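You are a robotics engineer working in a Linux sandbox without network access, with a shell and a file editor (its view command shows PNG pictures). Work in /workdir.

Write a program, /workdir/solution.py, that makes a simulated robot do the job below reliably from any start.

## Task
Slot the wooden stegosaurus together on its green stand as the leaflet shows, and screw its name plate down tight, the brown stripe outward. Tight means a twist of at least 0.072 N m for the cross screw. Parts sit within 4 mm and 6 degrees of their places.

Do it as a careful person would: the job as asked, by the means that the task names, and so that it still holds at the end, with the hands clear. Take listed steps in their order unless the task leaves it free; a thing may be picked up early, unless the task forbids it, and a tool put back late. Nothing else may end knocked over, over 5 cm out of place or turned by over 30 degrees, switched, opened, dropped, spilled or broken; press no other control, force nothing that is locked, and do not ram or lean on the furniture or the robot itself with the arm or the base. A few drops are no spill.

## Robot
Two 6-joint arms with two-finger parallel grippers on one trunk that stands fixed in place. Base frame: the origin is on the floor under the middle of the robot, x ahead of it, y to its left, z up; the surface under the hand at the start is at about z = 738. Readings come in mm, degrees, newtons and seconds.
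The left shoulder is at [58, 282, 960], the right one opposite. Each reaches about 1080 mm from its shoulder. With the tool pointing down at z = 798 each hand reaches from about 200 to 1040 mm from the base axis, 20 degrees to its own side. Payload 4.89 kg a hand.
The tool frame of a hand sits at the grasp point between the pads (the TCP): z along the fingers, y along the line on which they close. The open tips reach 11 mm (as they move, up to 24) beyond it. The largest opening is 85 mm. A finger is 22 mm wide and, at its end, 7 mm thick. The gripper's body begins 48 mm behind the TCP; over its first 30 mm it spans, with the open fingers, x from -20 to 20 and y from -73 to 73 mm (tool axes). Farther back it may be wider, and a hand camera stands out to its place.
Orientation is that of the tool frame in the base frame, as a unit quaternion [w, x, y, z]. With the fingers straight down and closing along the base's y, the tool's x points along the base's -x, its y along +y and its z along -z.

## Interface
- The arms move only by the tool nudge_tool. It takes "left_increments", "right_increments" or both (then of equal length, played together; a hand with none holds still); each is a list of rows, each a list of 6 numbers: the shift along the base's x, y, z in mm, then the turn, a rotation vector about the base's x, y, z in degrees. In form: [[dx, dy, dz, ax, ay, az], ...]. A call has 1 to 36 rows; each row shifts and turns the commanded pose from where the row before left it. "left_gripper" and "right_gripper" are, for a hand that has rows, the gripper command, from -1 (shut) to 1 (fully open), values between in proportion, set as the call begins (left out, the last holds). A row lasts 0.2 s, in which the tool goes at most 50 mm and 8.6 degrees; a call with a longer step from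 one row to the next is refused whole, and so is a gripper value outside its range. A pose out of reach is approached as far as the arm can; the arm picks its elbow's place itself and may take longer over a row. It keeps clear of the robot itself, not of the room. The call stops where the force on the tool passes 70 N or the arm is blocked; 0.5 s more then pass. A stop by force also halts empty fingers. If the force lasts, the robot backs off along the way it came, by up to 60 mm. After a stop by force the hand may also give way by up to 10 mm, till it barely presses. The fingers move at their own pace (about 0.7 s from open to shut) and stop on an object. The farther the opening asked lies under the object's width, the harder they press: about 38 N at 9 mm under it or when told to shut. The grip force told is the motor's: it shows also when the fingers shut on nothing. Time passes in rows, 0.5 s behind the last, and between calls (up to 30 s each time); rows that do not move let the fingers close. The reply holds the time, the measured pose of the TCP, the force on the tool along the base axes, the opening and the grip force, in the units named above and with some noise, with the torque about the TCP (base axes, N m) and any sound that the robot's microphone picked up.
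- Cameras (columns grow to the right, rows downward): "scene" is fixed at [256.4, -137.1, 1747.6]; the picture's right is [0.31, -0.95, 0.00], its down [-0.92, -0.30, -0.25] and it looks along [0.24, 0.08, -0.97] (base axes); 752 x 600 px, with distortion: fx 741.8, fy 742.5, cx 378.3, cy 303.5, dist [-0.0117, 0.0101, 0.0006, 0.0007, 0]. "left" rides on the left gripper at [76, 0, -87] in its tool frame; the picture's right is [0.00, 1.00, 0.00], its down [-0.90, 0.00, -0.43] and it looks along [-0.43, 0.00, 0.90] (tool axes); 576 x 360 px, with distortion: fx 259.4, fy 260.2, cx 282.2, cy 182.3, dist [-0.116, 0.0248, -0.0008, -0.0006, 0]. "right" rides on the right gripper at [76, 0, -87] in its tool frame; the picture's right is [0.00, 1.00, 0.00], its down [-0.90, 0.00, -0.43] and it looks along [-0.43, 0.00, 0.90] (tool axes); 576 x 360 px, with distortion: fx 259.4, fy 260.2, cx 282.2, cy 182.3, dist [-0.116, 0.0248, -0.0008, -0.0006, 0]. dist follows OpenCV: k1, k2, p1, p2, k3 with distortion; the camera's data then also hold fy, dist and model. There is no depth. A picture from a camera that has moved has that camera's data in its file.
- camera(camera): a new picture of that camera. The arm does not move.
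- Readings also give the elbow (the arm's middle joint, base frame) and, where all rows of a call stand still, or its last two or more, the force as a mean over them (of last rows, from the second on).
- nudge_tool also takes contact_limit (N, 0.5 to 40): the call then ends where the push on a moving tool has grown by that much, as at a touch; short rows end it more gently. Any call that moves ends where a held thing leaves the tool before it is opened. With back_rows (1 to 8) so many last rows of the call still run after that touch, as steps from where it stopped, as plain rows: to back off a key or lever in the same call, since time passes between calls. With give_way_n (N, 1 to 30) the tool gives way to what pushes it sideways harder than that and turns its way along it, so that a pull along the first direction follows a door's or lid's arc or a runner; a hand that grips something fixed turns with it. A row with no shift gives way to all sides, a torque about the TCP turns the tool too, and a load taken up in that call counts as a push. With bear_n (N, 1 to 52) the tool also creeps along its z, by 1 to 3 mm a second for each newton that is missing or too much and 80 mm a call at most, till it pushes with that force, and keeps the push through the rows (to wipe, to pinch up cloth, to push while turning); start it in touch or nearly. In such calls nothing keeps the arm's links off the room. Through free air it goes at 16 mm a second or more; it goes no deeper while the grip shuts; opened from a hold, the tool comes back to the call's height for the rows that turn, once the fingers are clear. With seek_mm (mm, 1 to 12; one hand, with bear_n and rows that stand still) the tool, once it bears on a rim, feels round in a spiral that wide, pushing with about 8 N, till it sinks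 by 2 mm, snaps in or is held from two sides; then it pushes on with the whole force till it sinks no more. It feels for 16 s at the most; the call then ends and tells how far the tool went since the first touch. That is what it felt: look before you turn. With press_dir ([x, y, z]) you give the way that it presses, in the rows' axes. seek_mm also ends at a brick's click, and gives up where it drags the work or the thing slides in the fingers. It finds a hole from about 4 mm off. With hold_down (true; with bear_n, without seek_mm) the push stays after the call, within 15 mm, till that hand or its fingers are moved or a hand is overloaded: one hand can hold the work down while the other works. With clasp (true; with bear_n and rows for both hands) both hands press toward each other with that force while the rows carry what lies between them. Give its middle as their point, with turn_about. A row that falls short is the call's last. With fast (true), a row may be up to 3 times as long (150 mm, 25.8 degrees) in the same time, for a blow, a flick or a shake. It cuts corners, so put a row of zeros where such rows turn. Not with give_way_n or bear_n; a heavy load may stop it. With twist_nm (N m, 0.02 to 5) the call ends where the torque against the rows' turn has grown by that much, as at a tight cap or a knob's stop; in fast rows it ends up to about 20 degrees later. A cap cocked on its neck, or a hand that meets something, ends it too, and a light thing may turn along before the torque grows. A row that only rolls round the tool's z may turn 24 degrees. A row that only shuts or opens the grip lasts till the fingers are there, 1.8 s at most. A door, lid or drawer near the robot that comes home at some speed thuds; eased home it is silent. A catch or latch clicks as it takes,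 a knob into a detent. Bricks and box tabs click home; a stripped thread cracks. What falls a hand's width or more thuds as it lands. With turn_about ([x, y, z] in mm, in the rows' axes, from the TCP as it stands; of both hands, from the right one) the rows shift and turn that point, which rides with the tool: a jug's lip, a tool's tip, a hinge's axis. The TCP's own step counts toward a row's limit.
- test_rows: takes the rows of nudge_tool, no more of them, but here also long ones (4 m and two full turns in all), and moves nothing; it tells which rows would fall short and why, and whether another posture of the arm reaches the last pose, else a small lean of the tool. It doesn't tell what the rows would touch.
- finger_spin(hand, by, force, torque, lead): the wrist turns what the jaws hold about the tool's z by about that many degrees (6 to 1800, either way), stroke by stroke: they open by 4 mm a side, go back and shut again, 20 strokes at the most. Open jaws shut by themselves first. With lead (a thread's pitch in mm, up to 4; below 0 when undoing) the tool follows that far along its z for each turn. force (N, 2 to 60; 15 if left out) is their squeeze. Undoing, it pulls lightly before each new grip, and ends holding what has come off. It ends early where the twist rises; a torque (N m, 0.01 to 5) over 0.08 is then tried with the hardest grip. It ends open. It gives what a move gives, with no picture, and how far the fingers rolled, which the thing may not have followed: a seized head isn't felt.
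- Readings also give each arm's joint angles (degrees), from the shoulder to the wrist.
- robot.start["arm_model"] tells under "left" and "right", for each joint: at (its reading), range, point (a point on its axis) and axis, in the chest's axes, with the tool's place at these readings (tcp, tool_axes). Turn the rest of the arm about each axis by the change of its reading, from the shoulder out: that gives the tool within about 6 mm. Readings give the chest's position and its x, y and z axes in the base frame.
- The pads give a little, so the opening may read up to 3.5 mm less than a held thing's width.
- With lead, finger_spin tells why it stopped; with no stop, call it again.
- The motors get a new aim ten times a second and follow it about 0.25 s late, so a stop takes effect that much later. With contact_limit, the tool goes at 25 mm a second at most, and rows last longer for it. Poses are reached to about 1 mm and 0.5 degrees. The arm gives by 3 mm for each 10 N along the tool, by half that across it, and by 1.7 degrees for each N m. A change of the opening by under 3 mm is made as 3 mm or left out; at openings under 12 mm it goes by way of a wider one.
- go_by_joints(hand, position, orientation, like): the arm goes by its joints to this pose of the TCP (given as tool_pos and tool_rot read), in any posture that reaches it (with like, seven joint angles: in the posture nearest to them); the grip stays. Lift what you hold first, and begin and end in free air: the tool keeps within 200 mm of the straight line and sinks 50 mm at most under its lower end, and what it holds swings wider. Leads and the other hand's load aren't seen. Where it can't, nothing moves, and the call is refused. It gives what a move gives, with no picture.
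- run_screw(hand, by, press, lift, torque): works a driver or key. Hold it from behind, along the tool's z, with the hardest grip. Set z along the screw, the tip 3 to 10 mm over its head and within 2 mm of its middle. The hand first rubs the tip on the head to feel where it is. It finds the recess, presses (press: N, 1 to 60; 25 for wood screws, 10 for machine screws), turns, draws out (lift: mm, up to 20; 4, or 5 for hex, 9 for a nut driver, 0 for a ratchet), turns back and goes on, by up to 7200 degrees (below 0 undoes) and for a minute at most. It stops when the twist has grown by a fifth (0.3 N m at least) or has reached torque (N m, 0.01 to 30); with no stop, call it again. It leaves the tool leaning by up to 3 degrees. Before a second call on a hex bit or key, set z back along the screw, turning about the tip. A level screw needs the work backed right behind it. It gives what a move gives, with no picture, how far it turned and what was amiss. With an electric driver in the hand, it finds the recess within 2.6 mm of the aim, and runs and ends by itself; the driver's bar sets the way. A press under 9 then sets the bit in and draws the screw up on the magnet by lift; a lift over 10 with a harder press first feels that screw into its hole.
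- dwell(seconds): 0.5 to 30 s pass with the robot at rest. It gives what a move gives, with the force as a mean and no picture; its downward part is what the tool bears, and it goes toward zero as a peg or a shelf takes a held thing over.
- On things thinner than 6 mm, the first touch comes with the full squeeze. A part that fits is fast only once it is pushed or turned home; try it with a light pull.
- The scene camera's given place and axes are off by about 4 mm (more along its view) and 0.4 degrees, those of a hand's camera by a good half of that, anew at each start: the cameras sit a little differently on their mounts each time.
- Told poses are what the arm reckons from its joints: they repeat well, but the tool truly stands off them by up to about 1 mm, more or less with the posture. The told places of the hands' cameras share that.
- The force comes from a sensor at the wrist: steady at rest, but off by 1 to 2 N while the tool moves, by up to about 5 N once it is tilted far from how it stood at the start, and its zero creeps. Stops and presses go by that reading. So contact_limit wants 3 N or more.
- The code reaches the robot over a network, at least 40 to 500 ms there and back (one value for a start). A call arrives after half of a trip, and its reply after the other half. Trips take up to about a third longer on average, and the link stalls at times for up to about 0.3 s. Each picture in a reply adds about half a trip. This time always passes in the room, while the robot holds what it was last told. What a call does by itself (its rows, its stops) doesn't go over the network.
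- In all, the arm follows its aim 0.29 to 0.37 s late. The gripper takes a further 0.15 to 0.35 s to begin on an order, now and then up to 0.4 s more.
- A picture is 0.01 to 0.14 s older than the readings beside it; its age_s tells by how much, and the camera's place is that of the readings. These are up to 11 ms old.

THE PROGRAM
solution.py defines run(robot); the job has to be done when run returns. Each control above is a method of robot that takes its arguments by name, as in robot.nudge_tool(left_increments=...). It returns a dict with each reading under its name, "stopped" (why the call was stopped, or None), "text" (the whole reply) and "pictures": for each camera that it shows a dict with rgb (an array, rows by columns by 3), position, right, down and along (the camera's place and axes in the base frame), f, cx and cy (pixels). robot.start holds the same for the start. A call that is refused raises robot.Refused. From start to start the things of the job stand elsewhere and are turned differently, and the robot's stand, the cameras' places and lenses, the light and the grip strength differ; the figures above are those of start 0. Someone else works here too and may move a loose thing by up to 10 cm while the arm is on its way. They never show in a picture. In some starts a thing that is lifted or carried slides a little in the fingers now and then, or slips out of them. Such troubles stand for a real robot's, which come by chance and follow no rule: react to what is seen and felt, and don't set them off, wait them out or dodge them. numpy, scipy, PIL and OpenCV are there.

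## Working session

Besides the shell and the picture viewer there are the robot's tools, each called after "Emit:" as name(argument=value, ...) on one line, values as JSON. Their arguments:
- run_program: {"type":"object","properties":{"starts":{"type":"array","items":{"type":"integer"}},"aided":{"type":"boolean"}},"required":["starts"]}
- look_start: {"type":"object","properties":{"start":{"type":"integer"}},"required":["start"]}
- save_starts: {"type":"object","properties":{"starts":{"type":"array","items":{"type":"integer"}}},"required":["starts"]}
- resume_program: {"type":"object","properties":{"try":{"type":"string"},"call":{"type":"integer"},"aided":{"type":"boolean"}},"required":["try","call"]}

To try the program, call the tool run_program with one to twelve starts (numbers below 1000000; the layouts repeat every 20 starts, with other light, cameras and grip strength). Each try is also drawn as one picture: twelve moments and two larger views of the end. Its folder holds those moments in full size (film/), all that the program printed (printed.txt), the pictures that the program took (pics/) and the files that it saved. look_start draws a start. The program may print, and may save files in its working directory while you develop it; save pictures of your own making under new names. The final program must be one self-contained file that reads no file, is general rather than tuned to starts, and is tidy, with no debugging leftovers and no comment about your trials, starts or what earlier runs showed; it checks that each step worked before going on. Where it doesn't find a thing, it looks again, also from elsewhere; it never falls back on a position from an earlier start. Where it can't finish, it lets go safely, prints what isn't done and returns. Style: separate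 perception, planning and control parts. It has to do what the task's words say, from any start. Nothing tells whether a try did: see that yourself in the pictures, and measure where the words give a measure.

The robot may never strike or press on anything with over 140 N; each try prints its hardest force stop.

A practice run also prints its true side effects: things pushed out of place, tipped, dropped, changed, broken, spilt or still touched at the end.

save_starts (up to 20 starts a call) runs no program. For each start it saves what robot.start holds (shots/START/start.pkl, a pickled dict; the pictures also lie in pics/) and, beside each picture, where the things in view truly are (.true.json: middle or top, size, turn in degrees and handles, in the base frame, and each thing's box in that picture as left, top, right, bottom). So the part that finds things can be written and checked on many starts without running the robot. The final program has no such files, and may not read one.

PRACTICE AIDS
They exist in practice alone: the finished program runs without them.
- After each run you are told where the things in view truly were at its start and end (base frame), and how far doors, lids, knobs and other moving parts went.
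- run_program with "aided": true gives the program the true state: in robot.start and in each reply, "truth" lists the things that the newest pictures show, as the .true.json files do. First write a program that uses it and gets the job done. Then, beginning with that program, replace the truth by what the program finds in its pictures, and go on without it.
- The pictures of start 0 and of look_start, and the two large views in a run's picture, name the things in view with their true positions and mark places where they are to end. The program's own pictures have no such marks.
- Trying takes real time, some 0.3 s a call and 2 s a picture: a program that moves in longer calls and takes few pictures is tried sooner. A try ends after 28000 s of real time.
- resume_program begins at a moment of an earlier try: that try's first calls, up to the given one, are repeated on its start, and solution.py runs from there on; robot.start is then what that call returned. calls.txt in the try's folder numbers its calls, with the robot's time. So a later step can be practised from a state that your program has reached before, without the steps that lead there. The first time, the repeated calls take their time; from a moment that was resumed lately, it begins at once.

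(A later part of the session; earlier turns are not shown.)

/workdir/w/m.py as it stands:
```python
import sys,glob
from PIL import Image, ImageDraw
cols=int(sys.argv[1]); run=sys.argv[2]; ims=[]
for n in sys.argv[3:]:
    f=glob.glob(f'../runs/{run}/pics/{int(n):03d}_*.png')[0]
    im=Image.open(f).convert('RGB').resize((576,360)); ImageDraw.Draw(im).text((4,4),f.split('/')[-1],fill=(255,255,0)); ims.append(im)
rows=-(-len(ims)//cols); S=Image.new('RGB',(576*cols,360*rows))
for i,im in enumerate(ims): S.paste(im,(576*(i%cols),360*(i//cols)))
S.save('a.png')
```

View /workdir/w/a.png

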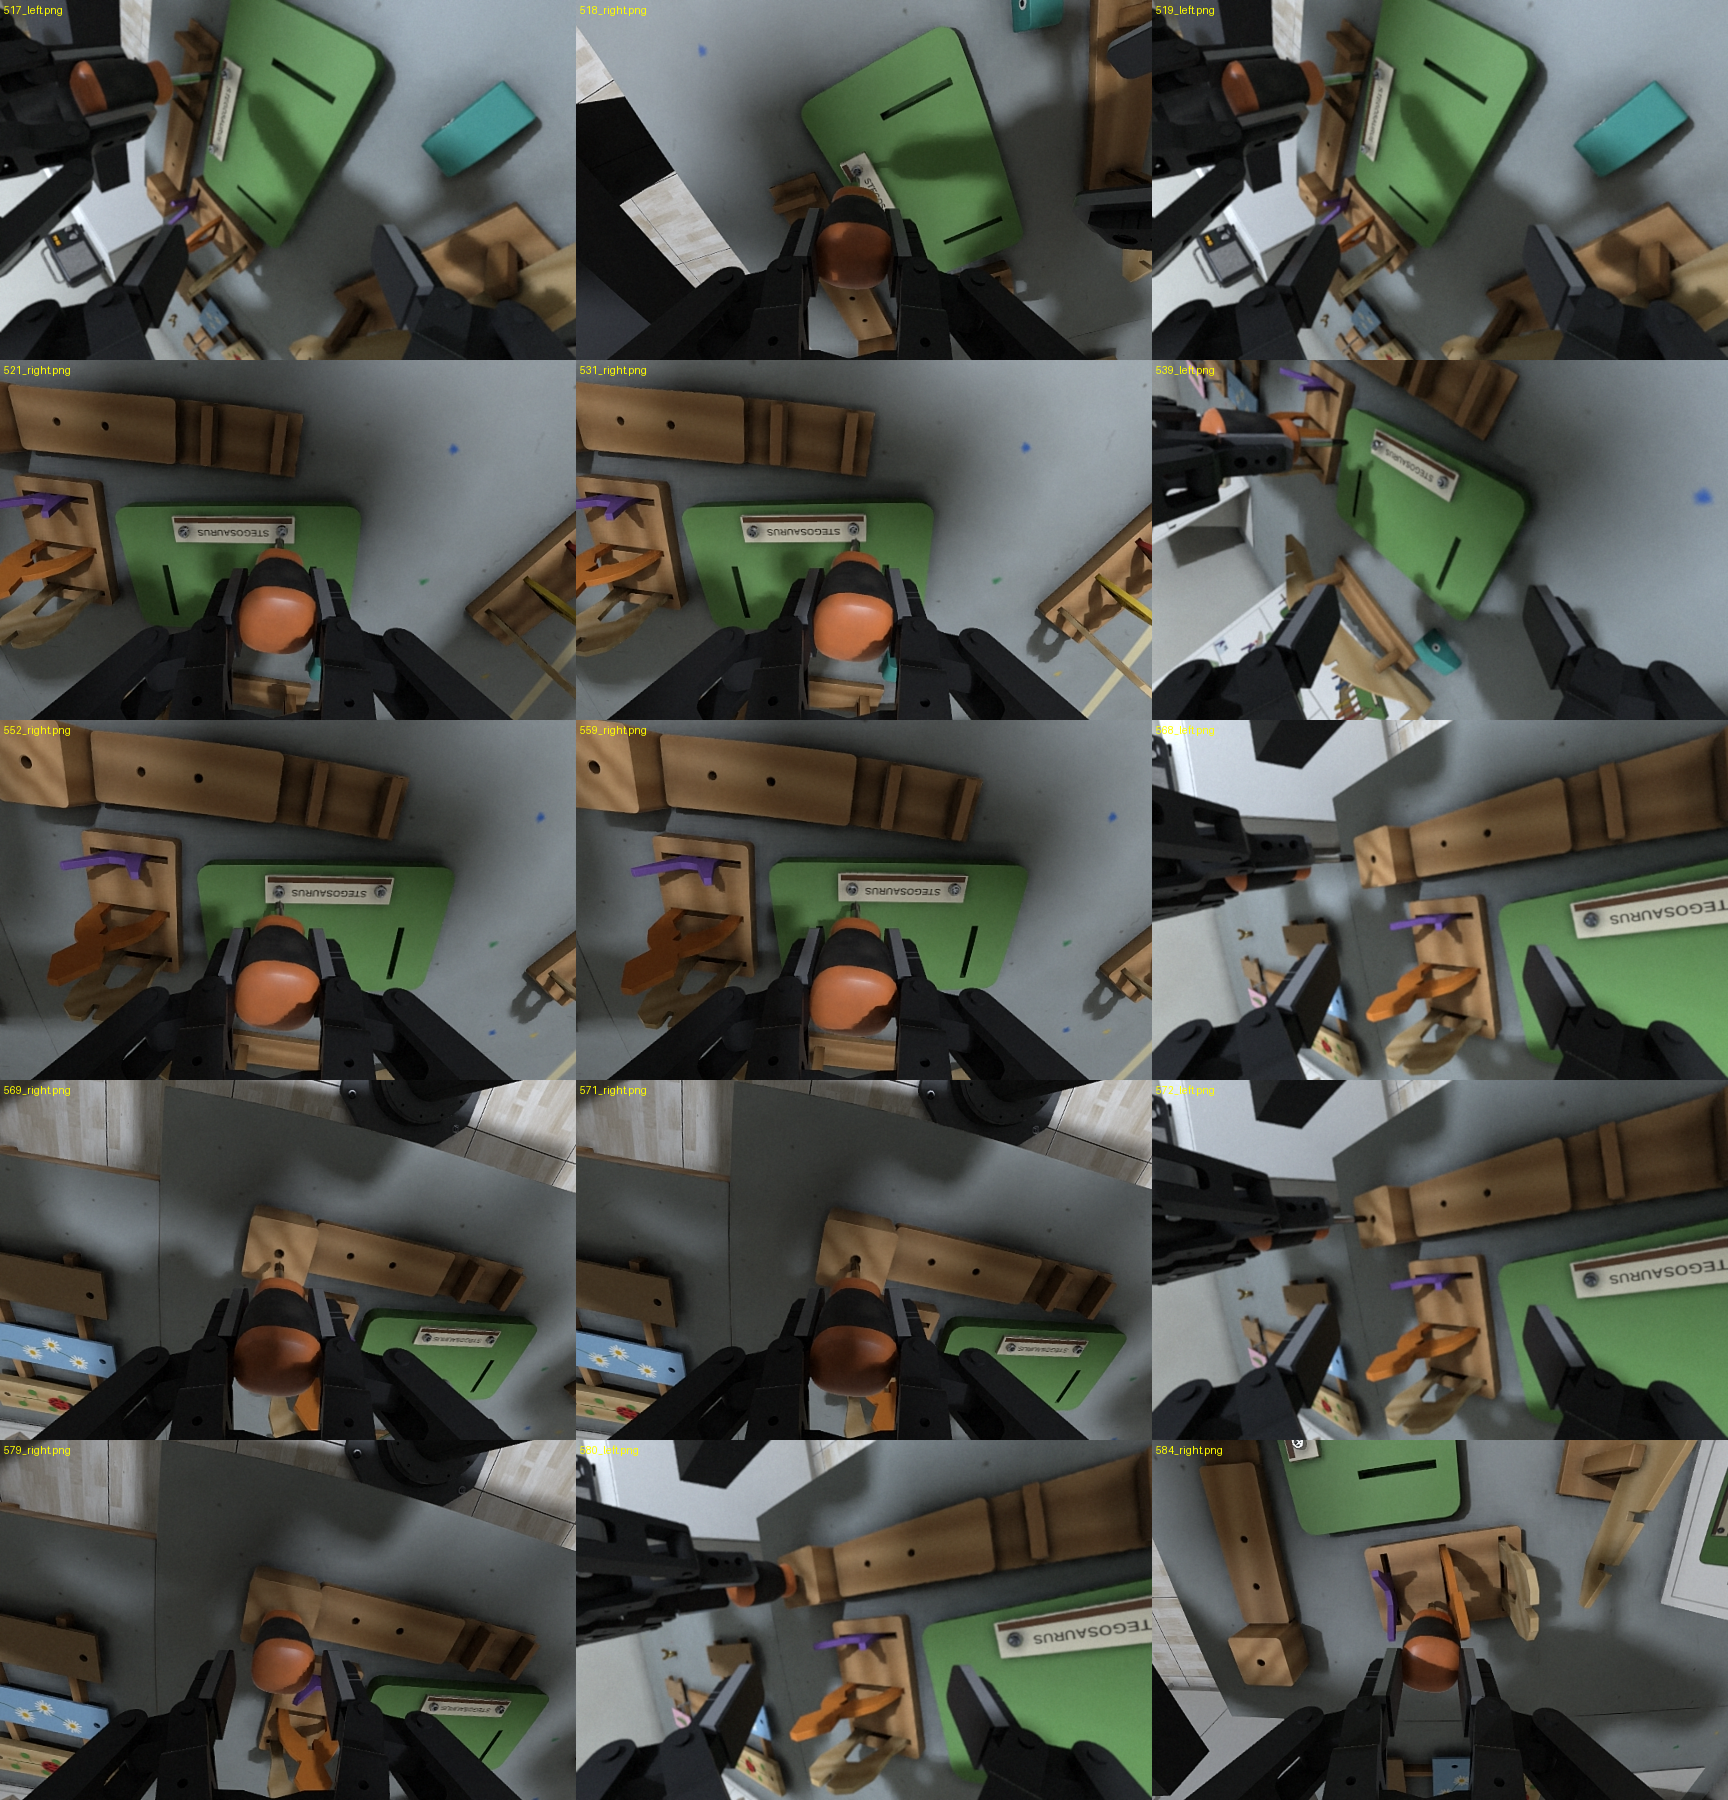

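```bash
cd /workdir/w; cat src/50_control.py src/46_room.py
```

```text
# ======================================================================================
# Control: moving the arms
# ======================================================================================

class Trouble(Exception):
    """A step didn't work out."""


class Fumble(Trouble):
    """A step didn't work out with a part as it is held."""


class Missing(Trouble):
    """A thing isn't where it was taken to be."""

    def __init__(self, body):
        super().__init__(f"the {body.name} isn't where it was")
        body.lost = True


class Arm(Hand):
    """A hand that can be moved. Its aim is the commanded pose, which the measured one scatters about."""

    GIVE = 0.4

    def __init__(self, side, robot):
        super().__init__(side, robot.start)
        self.robot, self.partner = robot, None
        self.aim, self.ordered, self.retreat = self.pose, self.width, []

    @property
    def pinning(self):
        """Whether the hand holds something down; it then knows its retreat."""
        return bool(self.retreat)

    def call(self, control, **arguments):
        try:
            reply = getattr(self.robot, control)(**arguments)
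        except self.robot.Refused as refusal:
            raise Trouble(f"{control} was refused: {refusal}") from refusal
        self.read(reply)
        self.aim, self.retreat = self.pose, []
        for arm in (self, self.partner):
            load, stopped = arm.load, reply["stopped"] or ""
            if load and (reply[f"{arm.side}_width"] < 1.5 or ("left the tool" in stopped and f"{arm.partner.side} hand" not in stopped)):
                arm.read(reply)
                arm.load = arm.hold = arm.bound = None
                raise Missing(load)
        return reply

    def play(self, rows, opening=None, **options):
        """Plays rows of increments, and tells why they were stopped, or None."""
        if opening is not None:
            self.ordered = opening
            options[f"{self.side}_gripper"] = float(np.clip(2 * opening / FULL_OPENING - 1, -1, 1))
        rows = np.array(rows, float).tolist()
        for first in range(0, len(rows), 36):
            stopped = self.call("nudge_tool", **{f"{self.side}_increments": rows[first:first + 36]}, **options)["stopped"]
            if stopped:
                return stopped
        return None

    def follow(self, corners, step=42.0, **options):
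        """Goes through these poses on straight lines, and tells why it was stopped, or None."""
        poses = [self.aim]
        for corner in corners:
            if len(poses) == 1 or max(gap(poses[-1], corner)) > 0.01:
                poses += self.chain.way(poses[-1], corner, step, 8.0)
        told = [pose @ inverse(self.offset) for pose in poses]
        rows = [np.r_[b[:3, 3] - a[:3, 3], rotation_between(a, b)] for a, b in zip(told, told[1:])]
        stopped = self.play(rows + [np.zeros(6)] * (len(rows) > 1), **options)
        reached = min(poses, key=lambda pose: sum(gap(pose, self.pose))) if stopped else poses[-1]
        if is_near(reached, self.pose, 1.5, 0.8):
            self.aim = blend(reached, self.pose, 0.25)
        elif not stopped and norm(self.force) > 4:
            self.aim = reached
        return stopped

    def move(self, *corners, **options):
        """Goes through free air."""
        stopped = self.follow(corners, **options)
        if stopped or not is_near(self.pose, corners[-1], 8, 4):
            raise Trouble(f"the {self.side} arm didn't get there ({stopped or 'it fell short'})")

    def lift(self, height=Carry.LIFT):
        self.move(raised(self.pose, height), step=10.0)

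    def weigh(self):
        aim = self.aim
        self.call("dwell", seconds=0.8)
        self.aim = aim
        return self.force

    def set_fingers(self, opening):
        if max(abs(opening - self.width), abs(opening - self.ordered)) > 1.5:
            aim = self.aim
            if not self.play([np.zeros(6)], opening):
                self.aim = aim

    def feel(self, goal, step=5.0, limit=4.0):
        """Goes gently toward the goal, and tells whether a touch ended that."""
        return bool(self.follow([goal], step, contact_limit=limit))

    def settle(self, goal, way=-UP):
        """Gets in line with the goal and comes to it along this way; tells whether a touch ended that."""
        left = (goal[:3, 3] - self.pose[:3, 3]) @ way
        return self.feel(shift(*(-0.7 * left * way)) @ goal) or self.feel(goal, 3.0)

    def bear(self, force, stroke=np.zeros(3), **options):
        """Pushes down with that force, and meanwhile slides by the stroke."""
        aim, count = shift(*stroke) @ self.aim, max(3, int(norm(stroke) / 1.5))
        if not self.play([np.r_[stroke / count, 0, 0, 0]] * count + [np.zeros(6)] * 3, bear_n=force, press_dir=[0, 0, -1], **options):
            self.aim = raised(aim, self.pose[2, 3] - aim[2, 3] - self.GIVE * self.force[2])

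    def rub(self, way, force, free_force, has_sunk):
        """Bears down and slides along this way, to either side, till what it holds has sunk or goes no farther."""
        force, gone = max(1.0, free_force[2] + force), 0
        for side, end in ((1, 8), (-1, -8), (1, 0)):
            while side * gone < side * end and (self.force - free_force) @ way * side > -9 and not has_sunk():
                self.bear(force, 1.4 * side * way)
                gone += side
                note("   rub", gone, self.pose[2, 3], self.force - free_force) #DEV
        self.bear(force, 0.7 * self.GIVE * ((self.force - free_force) @ way) * way)

    def unpin(self):
        if self.pinning:
            self.move(*self.retreat, step=10.0)

    def grasp(self, part, grip):
        """Shuts the fingers, which square the part between them, and tells whether they hold it."""
        if grip.low and grip.width > 15:
            self.set_fingers(grip.width - 2)
        self.set_fingers(0)
        note("grasp", part.name, self.width, grip.width, self.force) #DEV
        if not grip.holds_at(self.width):
            return False
        miss = inverse(part.pose @ grip.tool) @ self.pose
        self.hold = inverse(grip.tool @ shift(miss[0, 3], 0, miss[2, 3]) @ turn(y=rotation_between(np.eye(4), miss)[1]))
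        self.load, self.gripped, part.pose, part.base = part, self.hold, self.pose @ self.hold, None
        return True

    def let_go(self, room=13.0):
        self.load = self.hold = self.bound = None
        self.set_fingers(self.width + room)


class Rig:
    """Both arms in their world."""

    def __init__(self, robot):
        self.robot = robot
        self.arms = left, right = Arm("left", robot), Arm("right", robot)
        left.partner, right.partner = right, left
        self.world = World(self.arms)

    def picture(self, arm):
        data = self.robot.camera(camera=arm.side)["pictures"][arm.side]
        return Picture(data, arm.correction, arm.screens(self.world.other(arm)))

    def free_arms(self):
        return [arm for arm in self.arms if not arm.load]

    def make_room(self, arm, place):
        """Parks the other arm if it is near a place where this one has to work."""
        other = self.world.other(arm)
        if other.outward * (other.pose[1, 3] - place[1]) < 330:
            self.park(other)

    def step_out(self, arm):
        """Takes a hand from under or behind the other arm, and tells whether it was there."""
        way = Room(self.world, arm).way_out()
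        if way:
            arm.move(*way)
        return bool(way)

    def park(self, arm, far=False):
        """Takes the arm out of the other one's way."""
        goal = self.world.parking(arm, far)
        while gap(arm.pose, goal)[0] > 20 and gap(arm.pose, self.world.parking(arm, far=True))[0] > 20:
            route = Room(self.world, arm).route(goal)
            if route:
                arm.move(*route)
            elif not self.step_out(arm):
                raise Trouble(f"the {arm.side} arm has no way out")

    def travel(self, arm, goal, **options):
        """Takes the arm to a pose by a free way; the other arm makes room if it has to."""
        route = Room(self.world, arm).route(goal)
        if not route and self.step_out(arm):
            route = Room(self.world, arm).route(goal)
        for far in (False, True):
            if not route:
                self.park(self.world.other(arm), far)
                route = Room(self.world, arm).route(goal)
        route = route or Room(self.world, arm).detour(goal)
        if not route:
            raise Trouble(f"the {arm.side} arm has no free way")
        arm.move(*route, **options)

    def look(self, arm, points, stations, **options):
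        """A list with a picture of the points from one of the stations; empty where none can be had."""
        goal = Room(self.world, arm).viewpoint(np.atleast_2d(points), stations, **options)
        if goal is None and self.step_out(arm):
            goal = Room(self.world, arm).viewpoint(np.atleast_2d(points), stations, **options)
        if goal is None:
            return []
        with contextlib.suppress(Trouble):
            self.travel(arm, goal)
        return [self.picture(arm)] if is_near(arm.pose, goal, 60, 15) else []

    def bear_on(self, arm, part, force):
        """Sets the shut fingers on top of a part, where they go on pushing; tells whether they do."""
        arm.set_fingers(0)
        self.step_out(arm)
        room = Room(self.world, arm)
        for entry, pose in itertools.islice(pressing_ways(room, part), 40):
            if room.route(entry):
                self.travel(arm, entry)
                if not arm.feel(pose) and arm.feel(raised(pose, -26), 1.2, 4.0):
                    arm.bear(force, hold_down=True)
                    arm.retreat = [raised(arm.pose, 10), entry]
                else:
                    arm.move(raised(arm.pose, 10), entry, step=10.0)
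                note("bear", part.name, arm.side, inverse(part.pose) @ pose @ shift(z=24), arm.pose[:3, 3] - pose[:3, 3], arm.force) #DEV
                break
        return arm.pinning

    def steady(self, arm, part):
        """Has the arm hold the work down against a push or a pull on the part, and tells whether it does."""
        anchors = [self.world.bodies[name] for name in ANCHORS.get(part.name, ("stand",)) if not arm.load]
        return arm.pinning or any(self.bear_on(arm, anchor, 18.0) for anchor in anchors)

    def brush(self, plate, side):
        """Sweeps the shut fingers over one end of the plate, on whose print a fallen screw can't be made out."""
        for arm, yaw in itertools.product(self.free_arms(), (90, -90)):
            start, end = (plate.pose @ pointing_down([side * x, 0, PLATE_HEIGHT + 1.5 + finger_reach(0)], yaw) for x in (-20, 56))
            arm.set_fingers(0)
            if Room(self.world, arm, without=[plate, plate.root], alone=True).is_free(start, end, 3):
                self.travel(arm, raised(start, Carry.LIFT))
                if not arm.settle(start):
                    arm.feel(end, 3.0, 3.0)
                arm.lift()
                return

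    def back_off(self):
        """After a mishap, takes the hands up from what they are at."""
        for arm in self.arms:
            arm.bound = None
            with contextlib.suppress(Trouble):
                arm.unpin()
                if not arm.load and 1.5 < arm.width < FULL_OPENING - 13:
                    arm.let_go()
                room = Room(self.world, arm)
                if room.clearance(arm.pose) < Room.MARGIN:
                    ways = [raised(arm.pose, 30), arm.pose @ shift(z=-30), raised(arm.pose, 15)]
                    arm.feel(next((pose for pose in ways if room.clearance(pose) > -3), ways[0]), 4.0, 15.0)


class Hand:
    """The state of an arm: its gripper, its camera, its load and the pose that it is bound for.

    Hold is the load's pose in the tool frame as last seen, and gripped the one that it had when it was taken or last slid.
    """

    LINK_RADIUS = 58.0

    def __init__(self, side, start):
        self.side, self.outward = side, 1 if side == "left" else -1
        chest = frame(start["chest position"], start["chest axes"][2], start["chest axes"][1])
        self.chain = Chain(start["arm_model"][side], chest)
        self.load = self.hold = self.gripped = self.bound = None
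        self.offset = np.eye(4)
        self.read(start)
        self.lens = start["pictures"][side]
        self.mount, self.correction = inverse(self.pose) @ camera_pose(self.lens), np.eye(4)

    def read(self, reply):
        told = shift(*reply[f"{self.side}_tool_pos"])
        told[:3, :3] = Rotation.from_quat(np.roll(reply[f"{self.side}_tool_rot"], -1)).as_matrix()
        self.pose = told @ self.offset
        self.width = float(reply[f"{self.side}_width"])
        self.opening = float(np.clip(round(self.width), 0, FULL_OPENING))
        self.force = np.array(reply[f"{self.side}_contact_force"], float)
        self.torque = np.array(reply[f"{self.side}_torque"], float)
        if self.load:
            self.load.pose = self.pose @ self.hold

    def limbs(self, joints):
        """Points along the middle of the upper arm, of the forearm and of the wrist."""
        corners = self.chain.forward(joints)[1]
        upper_arm = [corners[0], corners[1], corners[2] + corners[1] - corners[0], corners[2]]
        return [np.vstack([np.linspace(a, b, int(norm(b - a) / 40) + 2) for a, b in zip(line, line[1:])])
                for line in (upper_arm, corners[2:4], corners[3:])]

    def balls(self, pose):
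        """The arm as an obstacle: rows of x, y, z and radius."""
        limbs = np.vstack(self.limbs(self.chain.solve(pose, strict=False)))
        return np.vstack([as_balls(apply(pose, hand_skin(self.opening)), 8), as_balls(limbs, self.LINK_RADIUS + 15)])

    def screens(self, other, pose=None):
        """The blocks of both hands that may stand in the view of this one's camera."""
        pose = self.pose if pose is None else pose
        own = [(block.moved(pose), 0.4 if i < 2 else 2.0) for i, block in enumerate(hand_blocks(self.opening)[:-3])]
        return own + [(block.moved(other.pose), 0.8 if i < 2 else 2.5) for i, block in enumerate(hand_blocks(other.opening))]


def as_balls(points, radius):
    return np.c_[points, np.full(len(points), radius)]


class World:
    """All that is known: the height of the table, the bodies by name, the two hands, and where these missed a fallen part."""

    def __init__(self, hands):
        self.hands, self.table, self.bodies, self.misses = hands, USUAL_TABLE, {}, []
        self.bench = shift(600, 0, USUAL_TABLE)
        self.fence = as_balls(np.linspace((0, 0, 700), (0, 0, 1300), 20), 60)

    def fence_off(self):
        """Marks the workplaces to either side as taken: by low things in front and by tall ones at the back."""
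        stand, leaflet = self.bodies["stand"], self.bodies.get("leaflet")
        yaws = [bearing(body.pose[:3, 0]) % 180 - 90 for body in (stand, leaflet) if body]
        self.bench = shift(*stand.middle[:2], self.table) @ turn(z=np.mean(yaws))
        grid = itertools.product(range(-160, 480, 40), range(460, 800, 40), range(0, 300, 40), (1, -1))
        points = [(x, side * y, z) for x, y, z, side in grid if z < 1.4 * (x - 150) or (z == 0 and y > 500)]
        self.fence = np.vstack([self.fence, as_balls(apply(self.bench, points), 30)])

    def parking(self, hand, far=False):
        x, y, height = (330, 720, 380) if far else (430, 480, 340)
        return pointing_down([x, hand.outward * y, self.table + height])

    def other(self, hand):
        return self.hands[hand is self.hands[0]]

    def besides(self, *bodies):
        return [body for body in self.bodies.values() if body not in bodies]

    def group(self, body):
        """The body, followed by all that it bears."""
        return [body] + [rider for other in self.bodies.values() if other.base is body for rider in self.group(other)]

    def move(self, body, pose):
        motion = pose @ inverse(body.pose)
        for member in self.group(body):
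            moved = motion @ member.pose
            member.pose = frame(moved[:3, 3], moved[:3, 2], moved[:3, 1])

    def enter(self, body):
        """Takes note of a body that was found and of what it sits in; what it bore is taken to have moved with it."""
        known = self.bodies.setdefault(body.name, body)
        self.move(known, body.pose)
        known.base, known.lost = None, False
        holder, seat = self.bodies.get(HOLDERS.get(body.name)), SEATS.get(body.name)
        if holder and known.pose[2, 2] > 0.99 and holder.shape.box.moved(holder.pose).distance([known.pose[:3, 3]])[0] < 0:
            known.base = holder
        elif seat and seat.is_ready(self) and seat.has_entered(self, known):
            known.base = self.bodies[seat.base]
        return known


class Room:
    """The free space of one hand: among the bodies and the other arm, which is taken to be parked if the hand is alone."""

    MARGIN = 14.0

    def __init__(self, world, hand, without=(), alone=False):
        self.world, self.hand = world, hand
        bodies = world.besides(hand.load, *without)
        balls = [as_balls(body.cloud, 12 if body.name == "leaflet" else 0) for body in bodies]
        other = world.other(hand)
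        poses = [world.parking(other)] if alone else [other.pose, other.bound]
        self.balls = np.vstack([world.fence, *balls, *[other.balls(pose) for pose in poses if pose is not None]])

    def clearance(self, pose, opening=None, loaded=True):
        """The least distance from the arm and its load to anything else; far below zero out of reach."""
        hand = self.hand
        joints = hand.chain.solve(pose)
        if joints is None:
            return -1000.0
        opening = hand.opening if opening is None else opening
        upper_arm, forearm, wrist = hand.limbs(joints)
        skin, links = apply(pose, hand_skin(opening)), np.vstack([forearm, wrist])
        least = min(skin[:, 2].min(), links[:, 2].min() - hand.LINK_RADIUS) - self.world.table
        least = min(least, min(cdist(skin, upper_arm).min(), cdist(wrist, upper_arm).min() - hand.LINK_RADIUS) - 85)
        high = self.balls[self.balls[:, 2] + self.balls[:, 3] > links[:, 2].min() - 2 * hand.LINK_RADIUS]
        if len(high):
            least = min(least, (cdist(links, high[:, :3]) - high[:, 3]).min() - hand.LINK_RADIUS)
        points = apply(inverse(pose), self.balls[:, :3])
        for block in hand_blocks(opening):
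            near = norm(points - block.middle) - self.balls[:, 3] < block.radius + 2 * self.MARGIN
            if near.any():
                least = min(least, (block.distance(points[near]) - self.balls[near, 3]).min())
        if hand.load and loaded:
            shape, points = hand.load.shape, apply(inverse(hand.hold), points)
            near = shape.box.distance(points) - self.balls[:, 3] < 2 * self.MARGIN
            least = (cdist(shape.cloud, points[near]) - self.balls[near, 3]).min(initial=least)
            least = min(least, apply(pose @ hand.hold, shape.cloud)[:, 2].min() - self.world.table)
        return float(min(least, 2 * self.MARGIN))

    def is_free(self, start, end, margin):
        return all(self.clearance(pose) >= margin for pose in self.hand.chain.way(start, end, 22, 12))

    def above(self, pose, height):
        """The pose at that height, drawn in or pushed out as far as the arm's reach demands."""
        inward = unit((self.hand.chain.points[0] - pose[:3, 3]) * (1, 1, 0))
        for distance in (0, 15, 30, -30, 60, -60, 100, 150):
            higher = shift(*(distance * inward + (height - pose[2, 3]) * UP)) @ pose
            if self.hand.chain.solve(higher) is not None:
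                return higher
        return pose

    def route(self, goal, start=None):
        """The corners of a free way to the goal, as low as may be, or None."""
        start = self.hand.pose if start is None else start
        leave, arrive = (min(self.clearance(pose) - 1.5, self.MARGIN / 2) for pose in (start, goal))
        if arrive < -3:
            return None
        short = gap(start, goal)[0] < 60
        if self.is_free(start, goal, min(leave, arrive) if short else self.MARGIN):
            return [goal]
        lowest = max(start[2, 3], goal[2, 3])
        for height in np.arange(lowest, max(lowest + 1, self.world.table + 430), 30):
            up, over = self.above(start, height), self.above(goal, height)
            if self.is_free(up, over, self.MARGIN) and self.is_free(start, up, leave) and self.is_free(over, goal, arrive):
                return [up, over, goal]
        return None

    def detour(self, goal):
        """A route that begins or ends with a step aside, for when something hangs over the hand or over the goal; or None."""
        def in_the_open(pose):
            margin = min(self.clearance(pose) - 1.5, self.MARGIN / 2)
            asides = (shift(*distance * heading(yaw)) @ pose for distance in (12, 30, 60) for yaw in range(0, 360, 30))
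            return next((aside for aside in (pose, *asides) if self.is_free(pose, aside, margin)
                         and self.is_free(aside, self.above(aside, pose[2, 3] + 110), self.MARGIN / 2 + 2)), pose)

        first, last = in_the_open(self.hand.pose), in_the_open(goal)
        route = self.route(last, first) if self.clearance(goal) > 0 else None
        return route and [first, *route, goal]

    def way_out(self):
        """For a hand that is hemmed in by the other arm, the corners of a way aside, to where it isn't; else none."""
        start, parking = self.hand.pose, self.world.parking(self.hand)
        if self.route(parking):
            return []
        toward, leave = bearing((parking - start)[:3, 3]), min(self.clearance(start) - 1.5, self.MARGIN / 3)
        for distance, swing, rise in itertools.product((60, 130, 220), (0, 45, -45, 90, -90, 135, -135), (40, 0, 90)):
            aside = shift(*distance * heading(toward + swing) + rise * UP) @ start
            for corner in (blend(start, aside, 0.5), raised(start, rise)) if self.clearance(aside) > self.MARGIN else ():
                if self.is_free(start, corner, leave) and self.is_free(corner, aside, leave) and self.route(parking, aside):
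                    return [corner, aside]
        return []

    def way_from_under(self):
        """For a load that would catch on something if it were lifted, the corners of a better way: aside and then up; else none."""
        def rubbing(way):
            poses = [pose for ends in zip([start, *way], way) for pose in self.hand.chain.way(*ends, 6, 12)]
            return sum(max(0.0, 5 - self.clearance(pose)) for pose in poses) + 0.03 * gap(start, way[0])[0]

        start = self.hand.pose
        straight = rubbing([raised(start, 6), raised(start, 130)])
        if straight < 8:
            return []
        asides = [shift(*distance * heading(yaw)) @ start for distance in (15, 35, 65, 100) for yaw in range(0, 360, 20)]
        best = min(([raised(aside, rise), raised(aside, 130)] for aside in asides for rise in (6, 25)), key=rubbing)
        return best if rubbing(best) < straight - 3 else []

    def _outlooks(self, target, eye, yaws):
        """Tool poses that have the target in view from this eye, each with a cost."""
        mount = self.hand.mount
        for yaw, across, down in itertools.product(yaws, (0, -0.45, 0.45), (-0.15, -0.38)):
            upright = pointing_down([0, 0, 0], yaw)
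            ray, wanted = (upright @ mount)[:3, :3] @ unit([across, down, 1]), unit(target - eye)
            lean = angle_between(ray, wanted)
            if lean < 50:
                pose = turn(*unit(np.cross(ray, wanted)) * lean) @ upright
                pose = shift(*(eye - (pose @ mount)[:3, 3])) @ pose
                yield lean / 30 + 1.5 * abs(across) - down + gap(pose, self.hand.pose)[1] / 120, pose

    def viewpoint(self, points, stations, subject=None, share=0.7, yaws=range(-180, 180, 30)):
        """A free pose from which the hand's camera sees that share of the points, else the most, else None.

        A station is the camera's bearing, elevation and distance from the points; earlier ones are preferred.
        """
        target, hand = (points.min(0) + points.max(0)) / 2, self.hand
        screening, options = [body for body in self.world.besides(subject) if not body.lost], []
        for rank, (azimuth, elevation, distance) in enumerate(stations):
            eye = target + distance * (np.cos(np.radians(elevation)) * heading(azimuth) + np.sin(np.radians(elevation)) * UP)
            outlooks = sorted(self._outlooks(target, eye, yaws), key=lambda option: option[0])[:14]
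            options += [(cost + 0.4 * rank, pose) for cost, pose in outlooks]
        best, most = None, 0.0 if share else -1.0
        for _, pose in sorted(options, key=lambda option: option[0]):
            if self.clearance(pose) < self.MARGIN + 2 or hand.chain.solve(pose)[2] > 150:
                continue
            camera = Camera(hand.lens, pose @ hand.mount, hand.screens(self.world.other(hand), pose))
            seen = camera.shows(points, screening).mean()
            if seen > most + 0.05 and self.route(pose):
                best, most = pose, seen
                if seen >= share:
                    break
        return best
```

```bash
cd /workdir/w; cat src/55_lookout.py; python m.py 3 063_start142 587 600 609 756 764 765 767 768 770 776 788 789
```

```text
class Lookout:
    """Takes the cameras about, and keeps the world up to date with what they see."""

    STOCK = ("leaflet", "backbone", "backbone rest", "orange rib", "yellow rib", "red rib", "blue rib", "tail spikes",
             *RACKS, "tall legs", "short legs", "screwdriver", "fittings stand", "name plate", "head")
    OVERVIEW = [(180, 80, 440), (180, 70, 450), (180, 55, 450)]

    def __init__(self, rig):
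        self.rig, self.world = rig, rig.world
        self.screw_places, self.examined = [], []

    def survey(self):
        """Calibrates both cameras on the stand and finds the things around it."""
        pictures = []
        for arm in self.rig.arms:
            arm.move(Room(self.world, arm).above(arm.pose, max(self.world.table + 340, arm.pose[2, 3])), opening=FULL_OPENING)
        for arm in self.rig.arms:
            self.rig.park(self.world.other(arm))
            pictures += self._calibrate(arm) + self._sweep(arm)
        chart = Chart(pictures, self.middle, 480)
        for name in self.STOCK:
            body = find(name, chart, self.world)
            if body:
                self.world.enter(body)
        for body in self.world.besides():
            self.world.enter(body)
        self.world.fence_off()
        self.screw_places = self._screw_places(pictures, self.middle, 430, thorough=False)

    def _screw_places(self, pictures, middle, span, thorough=True):
        """Where screws may lie: on the table or, in a thorough search, on the things that stand on it."""
        bodies = [body for body in self.world.besides() if not body.lost]
        on_table = glints(pictures, middle, min(span, 430), bodies, thorough)
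        on_tops = [place for body in bodies if thorough and body.name in ("stand", *HOLDERS.values())
                   for place in blots(pictures, body, bodies)[:2] if norm(place - middle) < span]
        places = [place for place in on_table[:2] + on_tops + on_table[2:]
                  if np.all(np.abs(apply(inverse(self.world.bench), place)[:2]) < (330, 430))]
        return sorted(places, key=lambda place: (sum(norm(place - other) < 15 for other in self.examined), norm(place - middle) > 45))

    @property
    def middle(self):
        return np.r_[self.world.bodies["stand"].middle[:2], self.world.table + LYING_HEIGHT]

    def _stand_places(self, arm):
        level = self.world.table + STAND_HEIGHT
        if "stand" in self.world.bodies:
            yield self.world.bodies["stand"].pose[:3, 3]
        yield from green_patches([Picture(data) for data in self.rig.robot.start["pictures"].values()], level)[:3]
        for y in (0, 300, -300):
            yield from green_patches(self.rig.look(arm, [650, y, level], self.OVERVIEW), level)[:2]

    def _calibrate(self, arm):
        for place in self._stand_places(arm):
            _TAG[0] = "cal" #DEV
            pictures = self.rig.look(arm, place, self.OVERVIEW)
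            stand = pictures and find_stand(pictures[0], place, self.world.table)
            if not stand:
                continue
            for yaw, elevation in ((-160, 88), (-90, 65), (0, 65), (45, 88), (90, 65)):
                stations = [(arm.outward * yaw + 180, elevation, 250), (180, 80, 250), (180, 65, 250)]
                pictures += self.rig.look(arm, stand.pose[:3, 3], stations, yaws=[arm.outward * yaw], subject=self.world.bodies.get("stand"))
            if calibrate(stand, pictures, 6) is None:
                continue
            stand.pose[2, 3] = self._touch(arm, stand.pose[:3, 3])
            correction = calibrate(stand, pictures, 0)
            if correction is not None:
                arm.correction, arm.offset = correction, finger_offset(arm, pictures)
                note("fingers", arm.offset) #DEV
                self.world.table = self.world.enter(stand).pose[2, 3] - STAND_HEIGHT
                return pictures
        raise Trouble("the stand wasn't found")

    def _touch(self, arm, place):
        """The height at which the shut fingers meet a top at about this place, if they get there."""
        contact = pointing_down(place + finger_reach(0) * UP, arm.outward * 90)
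        way = [Room(self.world, arm).above(contact, contact[2, 3] + height) for height in (120, 25)]
        if gap(way[1], contact)[0] > 45 or arm.chain.solve(way[1]) is None:
            return place[2]
        self.rig.travel(arm, way[0], opening=0)
        touched = arm.feel(way[1], limit=10.0) or arm.feel(raised(way[1], -20)) or arm.feel(raised(way[1], -31), 1.0)
        height = arm.pose[2, 3] - finger_reach(0)
        note("touch", height, place[2], touched, arm.force) #DEV
        arm.move(raised(arm.pose, 20), way[0])
        arm.set_fingers(FULL_OPENING)
        return height if touched and abs(height - place[2]) < 5 else place[2]

    def _sweep(self, arm, swing=0):
        """Pictures of the arm's half of the table."""
        _TAG[0] = "sweep" #DEV
        ahead = bearing(self.world.bodies["stand"].pose[:3, 0]) % 180 - 90
        yaw, pictures = ahead + arm.outward * swing, []
        for forward, sideways, elevation in ((-100, 90, 80), (-70, 290, 70), (110, 290, 65), (140, 90, 65)):
            place = self.middle + forward * heading(ahead) + arm.outward * sideways * heading(ahead + 90)
            stations = [(yaw + 180, elevation, 300), (yaw + 180, 88, 300), (180, 60, 330)]
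            pictures += self.rig.look(arm, place + 30 * UP, stations, yaws=[yaw, yaw + 30, yaw - 30], share=0)
        return pictures

    def close_ups(self, points, distance, share=0.7):
        """Pictures of the points from several sides, by the nearer hand if it gets there."""
        _TAG[0] = "close" #DEV
        points = np.atleast_2d(points)
        for arm in sorted(self.rig.free_arms(), key=lambda arm: -arm.outward * points[0, 1]):
            self.rig.make_room(arm, points[0])
            pictures = []
            for azimuth in (180, 60, -60):
                stations = [(azimuth + swing, elevation, distance * scale) for scale in (1, 1.4)
                            for elevation in (65, 80, 50) for swing in (0, 35, -35)]
                pictures += self.rig.look(arm, points, stations, share=share)
            if pictures:
                return pictures
        return []

    def _searches(self, place):
        """Ever wider sets of pictures, each with the middle and the span of what it covers."""
        if place is not None:
            place = np.r_[place[:2], self.middle[2]]
            yield self.close_ups(place + 60 * UP, 230), place, 220
        for swing in (0, -70, 70):
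            pictures = []
            for arm in self.rig.free_arms():
                self.rig.park(self.world.other(arm))
                pictures += self.rig.look(arm, self.middle + 130 * UP, [(180 + swing, 80, 300)], share=0) + self._sweep(arm, swing)
            yield pictures, self.middle, 480

    def locate(self, name):
        """The body of that name, which is searched for unless its place is known."""
        known = self.world.bodies.get(name)
        if known and not known.lost:
            return known
        searches = self._searches(known.middle if known else None)
        body = self._search_screw(name, searches) if shape_of(name) is SHAPES["screw"] else self._search_part(name, searches)
        if not body:
            raise Trouble(f"the {name} wasn't found")
        return self.world.enter(body)

    def _find_again(self, name, chart, glimpses=()):
        """Finds a thing, and takes one that is alike at both ends not to have been turned round."""
        body, known = find(name, chart, self.world, name in SEATS, glimpses), self.world.bodies.get(name)
        if body and known and name in ("stand", *RACKS) and gap(body.pose, known.pose)[1] > 90:
            body.pose = body.pose @ turn(z=180)
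        return body

    def _spot(self, name, pictures, middle, span, glimpses=()):
        """Finds a thing in the pictures, after what it sat in and after the stand, if that isn't in its place."""
        known, stand, chart = self.world.bodies.get(name), self.world.bodies["stand"], Chart(pictures, middle, span)
        views = [picture for picture in pictures if picture.shows(stand.cloud[::10]).mean() > 0.4]
        bearers = {known.root} if known and known.base else set()
        if views and known is not stand and evidence(stand, views, self.world.besides()) < SURE:
            bearers.add(stand)
        for found in filter(None, [self._find_again(bearer.name, chart) for bearer in bearers]):
            self.world.enter(found)
        note_truth(name) #DEV
        return self._find_again(name, chart, glimpses)

    def _search_part(self, name, searches):
        """A thing counts as found once it is there at a closer look, too."""
        for pictures, middle, span in searches:
            body = pictures and self._spot(name, pictures, middle, span)
            if body:
                closer = self.close_ups(body.cloud[::len(body.cloud) // 30], max(200.0, 1.5 * body.shape.radius), share=0.5)
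                body = self._spot(name, closer + best_pictures(body, pictures, [], 2), body.middle, 220, [body.pose])
            if body:
                return body
        return None

    def _search_screw(self, name, searches):
        known, plate, home = self.world.bodies.get(name), self.world.bodies.get("name plate"), SEATS[name].goals(self.world)[0]
        if known and plate and gap(known.pose, home)[0] < 30 and is_filled(name, plate, self.inspect([plate])) and not plate.lost:
            return Body(name, known.shape, home)
        fresh = (place for pictures, middle, span in searches if pictures
                 for place in self._screw_places(pictures, middle, span)[:5])
        noted = (self.screw_places.pop(0) for _ in range(len(self.screw_places) * (not known)))
        for place in itertools.chain(noted, fresh):
            screw = find_screw(name, place, self.close_ups(place + circle(16, sides=6) @ np.eye(3)[:2], 150), self.world.besides(known))
            note_truth("cross") #DEV
            if screw:
                return screw
            self.examined.append(place)
        if known and plate and not plate.lost and plate.root.name == "stand":
            self.rig.brush(plate, np.sign(SEATS[name].pose[0, 3]))
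        return None

    def inspect(self, parts):
        """Fits parts that sit on the stand anew, and gives the pictures; those that aren't there count as lost."""
        stand = self.locate("stand")
        points = np.vstack([part.cloud[::10] for part in parts])
        pictures = self.close_ups(points, max(200.0, 0.75 * norm(np.ptp(points, axis=0))), share=0.25)
        if not pictures:
            return []
        fit_root(stand, pictures, [], self.world)
        if evidence(stand, pictures, self.world.besides()) < LIKELY:
            raise Missing(stand)
        for part in parts:
            fit_play(part, pictures, self.world)
            part.lost = evidence(part, pictures, self.world.besides()) < LIKELY
            note("inspected", part.name, evidence(part, pictures, self.world.besides()), inverse(SEATS[part.name].nearest(self.world, part)) @ part.pose) #DEV
        return pictures
```

View /workdir/w/a.png

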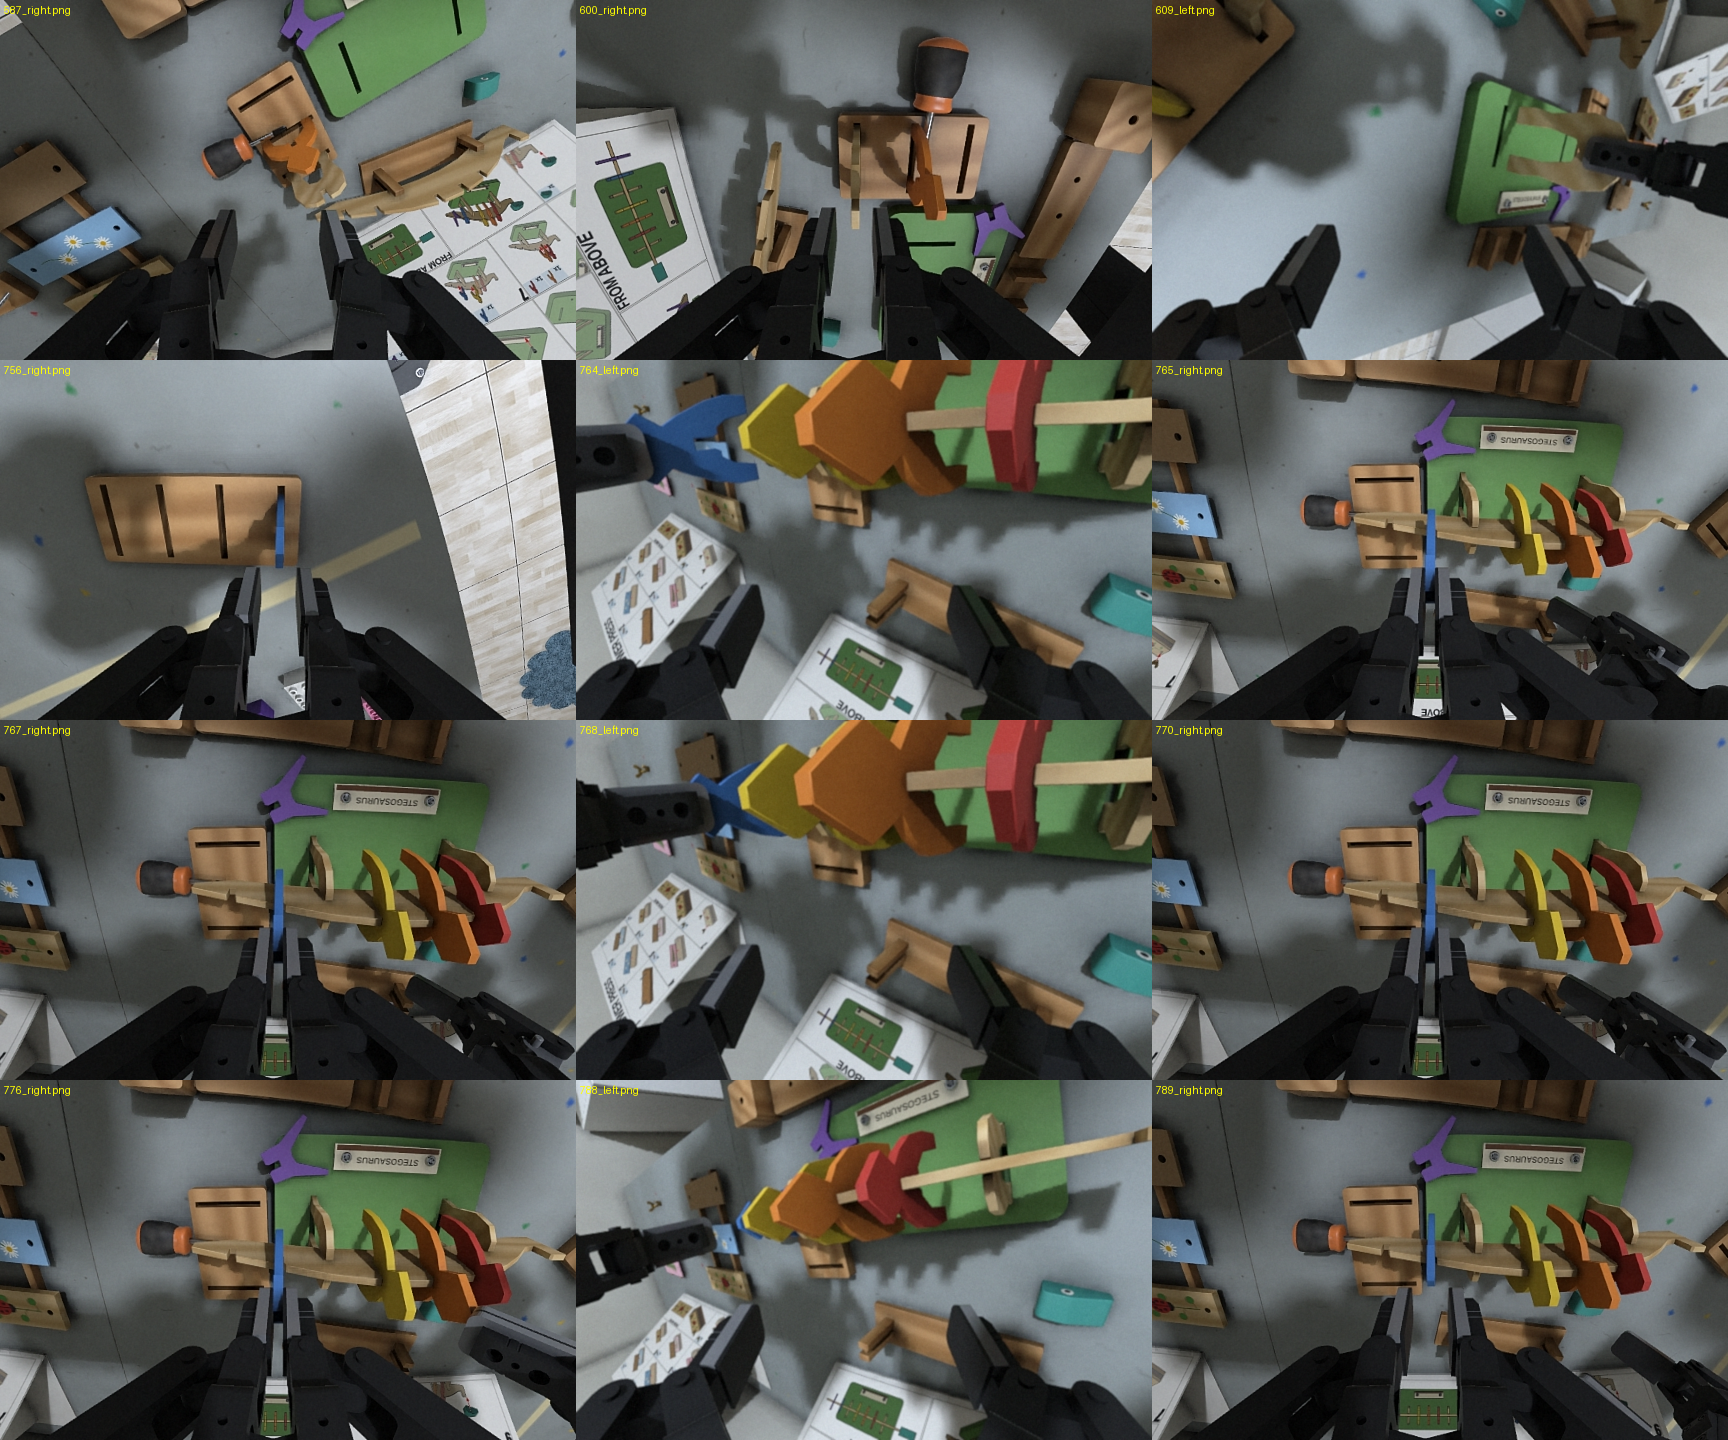

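```bash
cd /workdir/w; cat t67.py; cat t19.py; cat x3.py; cat ed.py; grep -n "RACKS\|HOLDERS\|RACKED" src/20_shapes.py
```

```text
from t19 import *
def pic(run,n):
    f=glob.glob('/workdir/runs/%s/pics/%03d_*.png'%(run,n))[0]; d=json.load(open(f[:-3]+'json')); d['rgb']=cv2.imread(f)[...,::-1].copy(); return Picture(d)
def setup():
    w,T=world_of(6); dz=733-w.table; w.table=733
    for b in w.besides(): b.pose=raised(b.pose,dz)
    w.bodies['stand'].pose=shift(429,-83,749)@turn(z=-86)
    for n in ('name plate','screw 1','screw 2','short legs','tall legs','backbone','red rib'):
        p=w.bodies[n];p.pose=SEATS[n].goals(w)[0];p.base=w.bodies[SEATS[n].base]
    P=[pic('058_start126',n) for n in (467,469,471)]
    for n in ('screwdriver','fittings stand','orange rib'):
        b=find(n,Chart(P,np.array([410,-237,736.]),260),w,n=='orange rib'); print(n,b and pp(b.pose)); b and w.enter(b)
    return w
if __name__=='__main__':
    w=setup(); print(list(w.bodies)); p=w.bodies['orange rib']; s=SEATS[p.name]
    for h in w.hands: h.pose=w.parking(h)
    pl=Carry(w,p,s.goals(w),s.rise).plan(); print([(x.hand.side,pp(x.grip.tool),x.grip.width) for x in pl or []])
    a,g=pl[0].hand,pl[0].grip; a.opening=g.opening; goal=poised(p.pose@g.tool,40); r=Room(w,a); print(pp(goal),r.clearance(goal),r.route(goal) is not None)
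    print([round(r.clearance(raised(goal,z)),1) for z in range(0,300,10)])
from lib import *
import sys,time
def world_of(s):
    st=pickle.load(open('../shots/%d/start.pkl'%s,'rb'));T=[]
    for f in glob.glob('../shots/%d/pics/*.true.json'%s):
        j=json.load(open(f));T+=[t for t in (j if isinstance(j,list) else j['things']) if 'centre' in t]
    B=true_bodies([dict(truth=T)]);w=World([Hand(h,st) for h in('left','right')])
    if 'stand' not in B: return None,T
    w.table=B['stand'].pose[2,3]-16
    for n,b in B.items():
        if n.startswith('screw '): b.pose=lying_screw([*b.pose[:2,3],w.table+3.3],bearing(b.pose[:3,0]))
        w.bodies[n]=b
    for b in w.besides(): w.enter(b)
    w.fence_off();return w,T
if __name__=='__main__':
  for s in eval(sys.argv[1]):
    w,T=world_of(s);t=time.time()
    if not w: print(s,'no stand');continue
    o='%d stand %s'%(s,np.int32(w.bodies['stand'].middle[:2]))
    for n in ['name plate','screw 1','screw 2','t1','t2',*Job.WOODWORK][:int(sys.argv[2]) if len(sys.argv)>2 else 99]:
        seat=SEATS.get(n) or Tightening.seat_on(Body('screw '+n[1],None,None));p=w.bodies.get(n if n in SEATS else 'screwdriver')
        if not p: o+=' ?'+n[:2]+n[-1]
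        else:
            pl=Carry(w,p,seat.goals(w),seat.rise).plan()
            if pl: o+=' '+''.join(x.hand.side[0] for x in pl)+('%d'%round(pl[-1].grip.cost) if pl[-1].grip.cost>1.5 else '')
            else: o+=' [%s %s %s]'%(n,np.int32(p.middle[:2]),'stop' if stopover(w,p,seat.goals(w),seat.rise) else 'tow' if n=='backbone' and towing(w,p.root) else 'NO')
        if n in SEATS:
            p=w.bodies.setdefault(n,Body(n,shape_of(n),None));p.pose=seat.goals(w)[0];p.base=w.bodies[seat.base]
            if n in Job.WOODWORK and p and pl:
                a=pl[-1].hand;b=w.other(a);a.bound=pl[-1].pose@pl[-1].grip.tool;a.pose=raised(a.bound,seat.depth+5 if n in OVERHANGING else 12);a.opening=5.;b.opening=0.;b.pose=w.parking(b)
                room=Room(w,b);o+='('+n[:2]+':'
                for k in ANCHORS.get(n,('stand',)):
                    q=next((q for e,q in itertools.islice(pressing_ways(room,w.bodies[k]),40) if room.route(e)),None)
                    if q is None: o+='-'
                    else: o+='%s%d'%(k[0],(inverse(w.bodies['stand'].pose)@q@shift(z=24))[0,3]);break
                o+=')';a.bound=None
    print(o,'%.0fs'%(time.time()-t),flush=True)


Lookout._touch = lambda s, arm, place: 749.0
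def run(robot):
    robot.start = pickle.load(open('/workdir/shots/126/start.pkl', 'rb')); pickle.dump(robot.start, open('start.pkl', 'wb'))
    j = Job(robot); now = robot.dwell(seconds=0.5); w = j.world
    for a in j.rig.arms: a.read(now); a.aim = a.pose; a.ordered = a.width
    j.lookout.survey()
    for n in ('name plate', 'screw 1', 'screw 2', 'short legs', 'tall legs', 'backbone', 'red rib'):
        p = w.bodies.setdefault(n, Body(n, shape_of(n), None)); p.pose = SEATS[n].goals(w)[0]; p.base = w.bodies[SEATS[n].base]
    j.lookout.inspect([w.bodies[n] for n in ('short legs', 'tall legs', 'backbone', 'red rib')])
    note(list(w.bodies))
    if 'orange rib' in w.bodies: w.bodies['orange rib'].lost = True
    j.steps = [("fit", "orange rib")]; j.do()
"""ed helper: sub(file, old, new) ; cut(file, start, end, new) replaces from start up to (not including) end"""
import glob
def _f(n): return glob.glob('/workdir/w/src/%s*'%n)[0] if n[0].isdigit() else '/workdir/w/'+n
def sub(n,a,b):
    s=open(_f(n)).read(); assert s.count(a)==1,(n,a,s.count(a)); open(_f(n),'w').write(s.replace(a,b))
def cut(n,a,e,b):
    s=open(_f(n)).read(); assert s.count(a)==1,(n,a,s.count(a)); i=s.index(a); j=s.index(e,i+1) if e else len(s); open(_f(n),'w').write(s[:i]+b+s[j:])
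283:RACKS = {"long rack": ("yellow rib", "red rib", "blue rib", "tall legs"), "short rack": ("orange rib", "tail spikes", "short legs")}
284:RACKED = {part: rack for rack, parts in RACKS.items() for part in parts}
285:HOLDERS = {**RACKED, "backbone": "backbone rest", "name plate": "fittings stand", "screwdriver": "fittings stand"}
324:    **{name: rack_shape(len(parts)) for name, parts in RACKS.items()},
```

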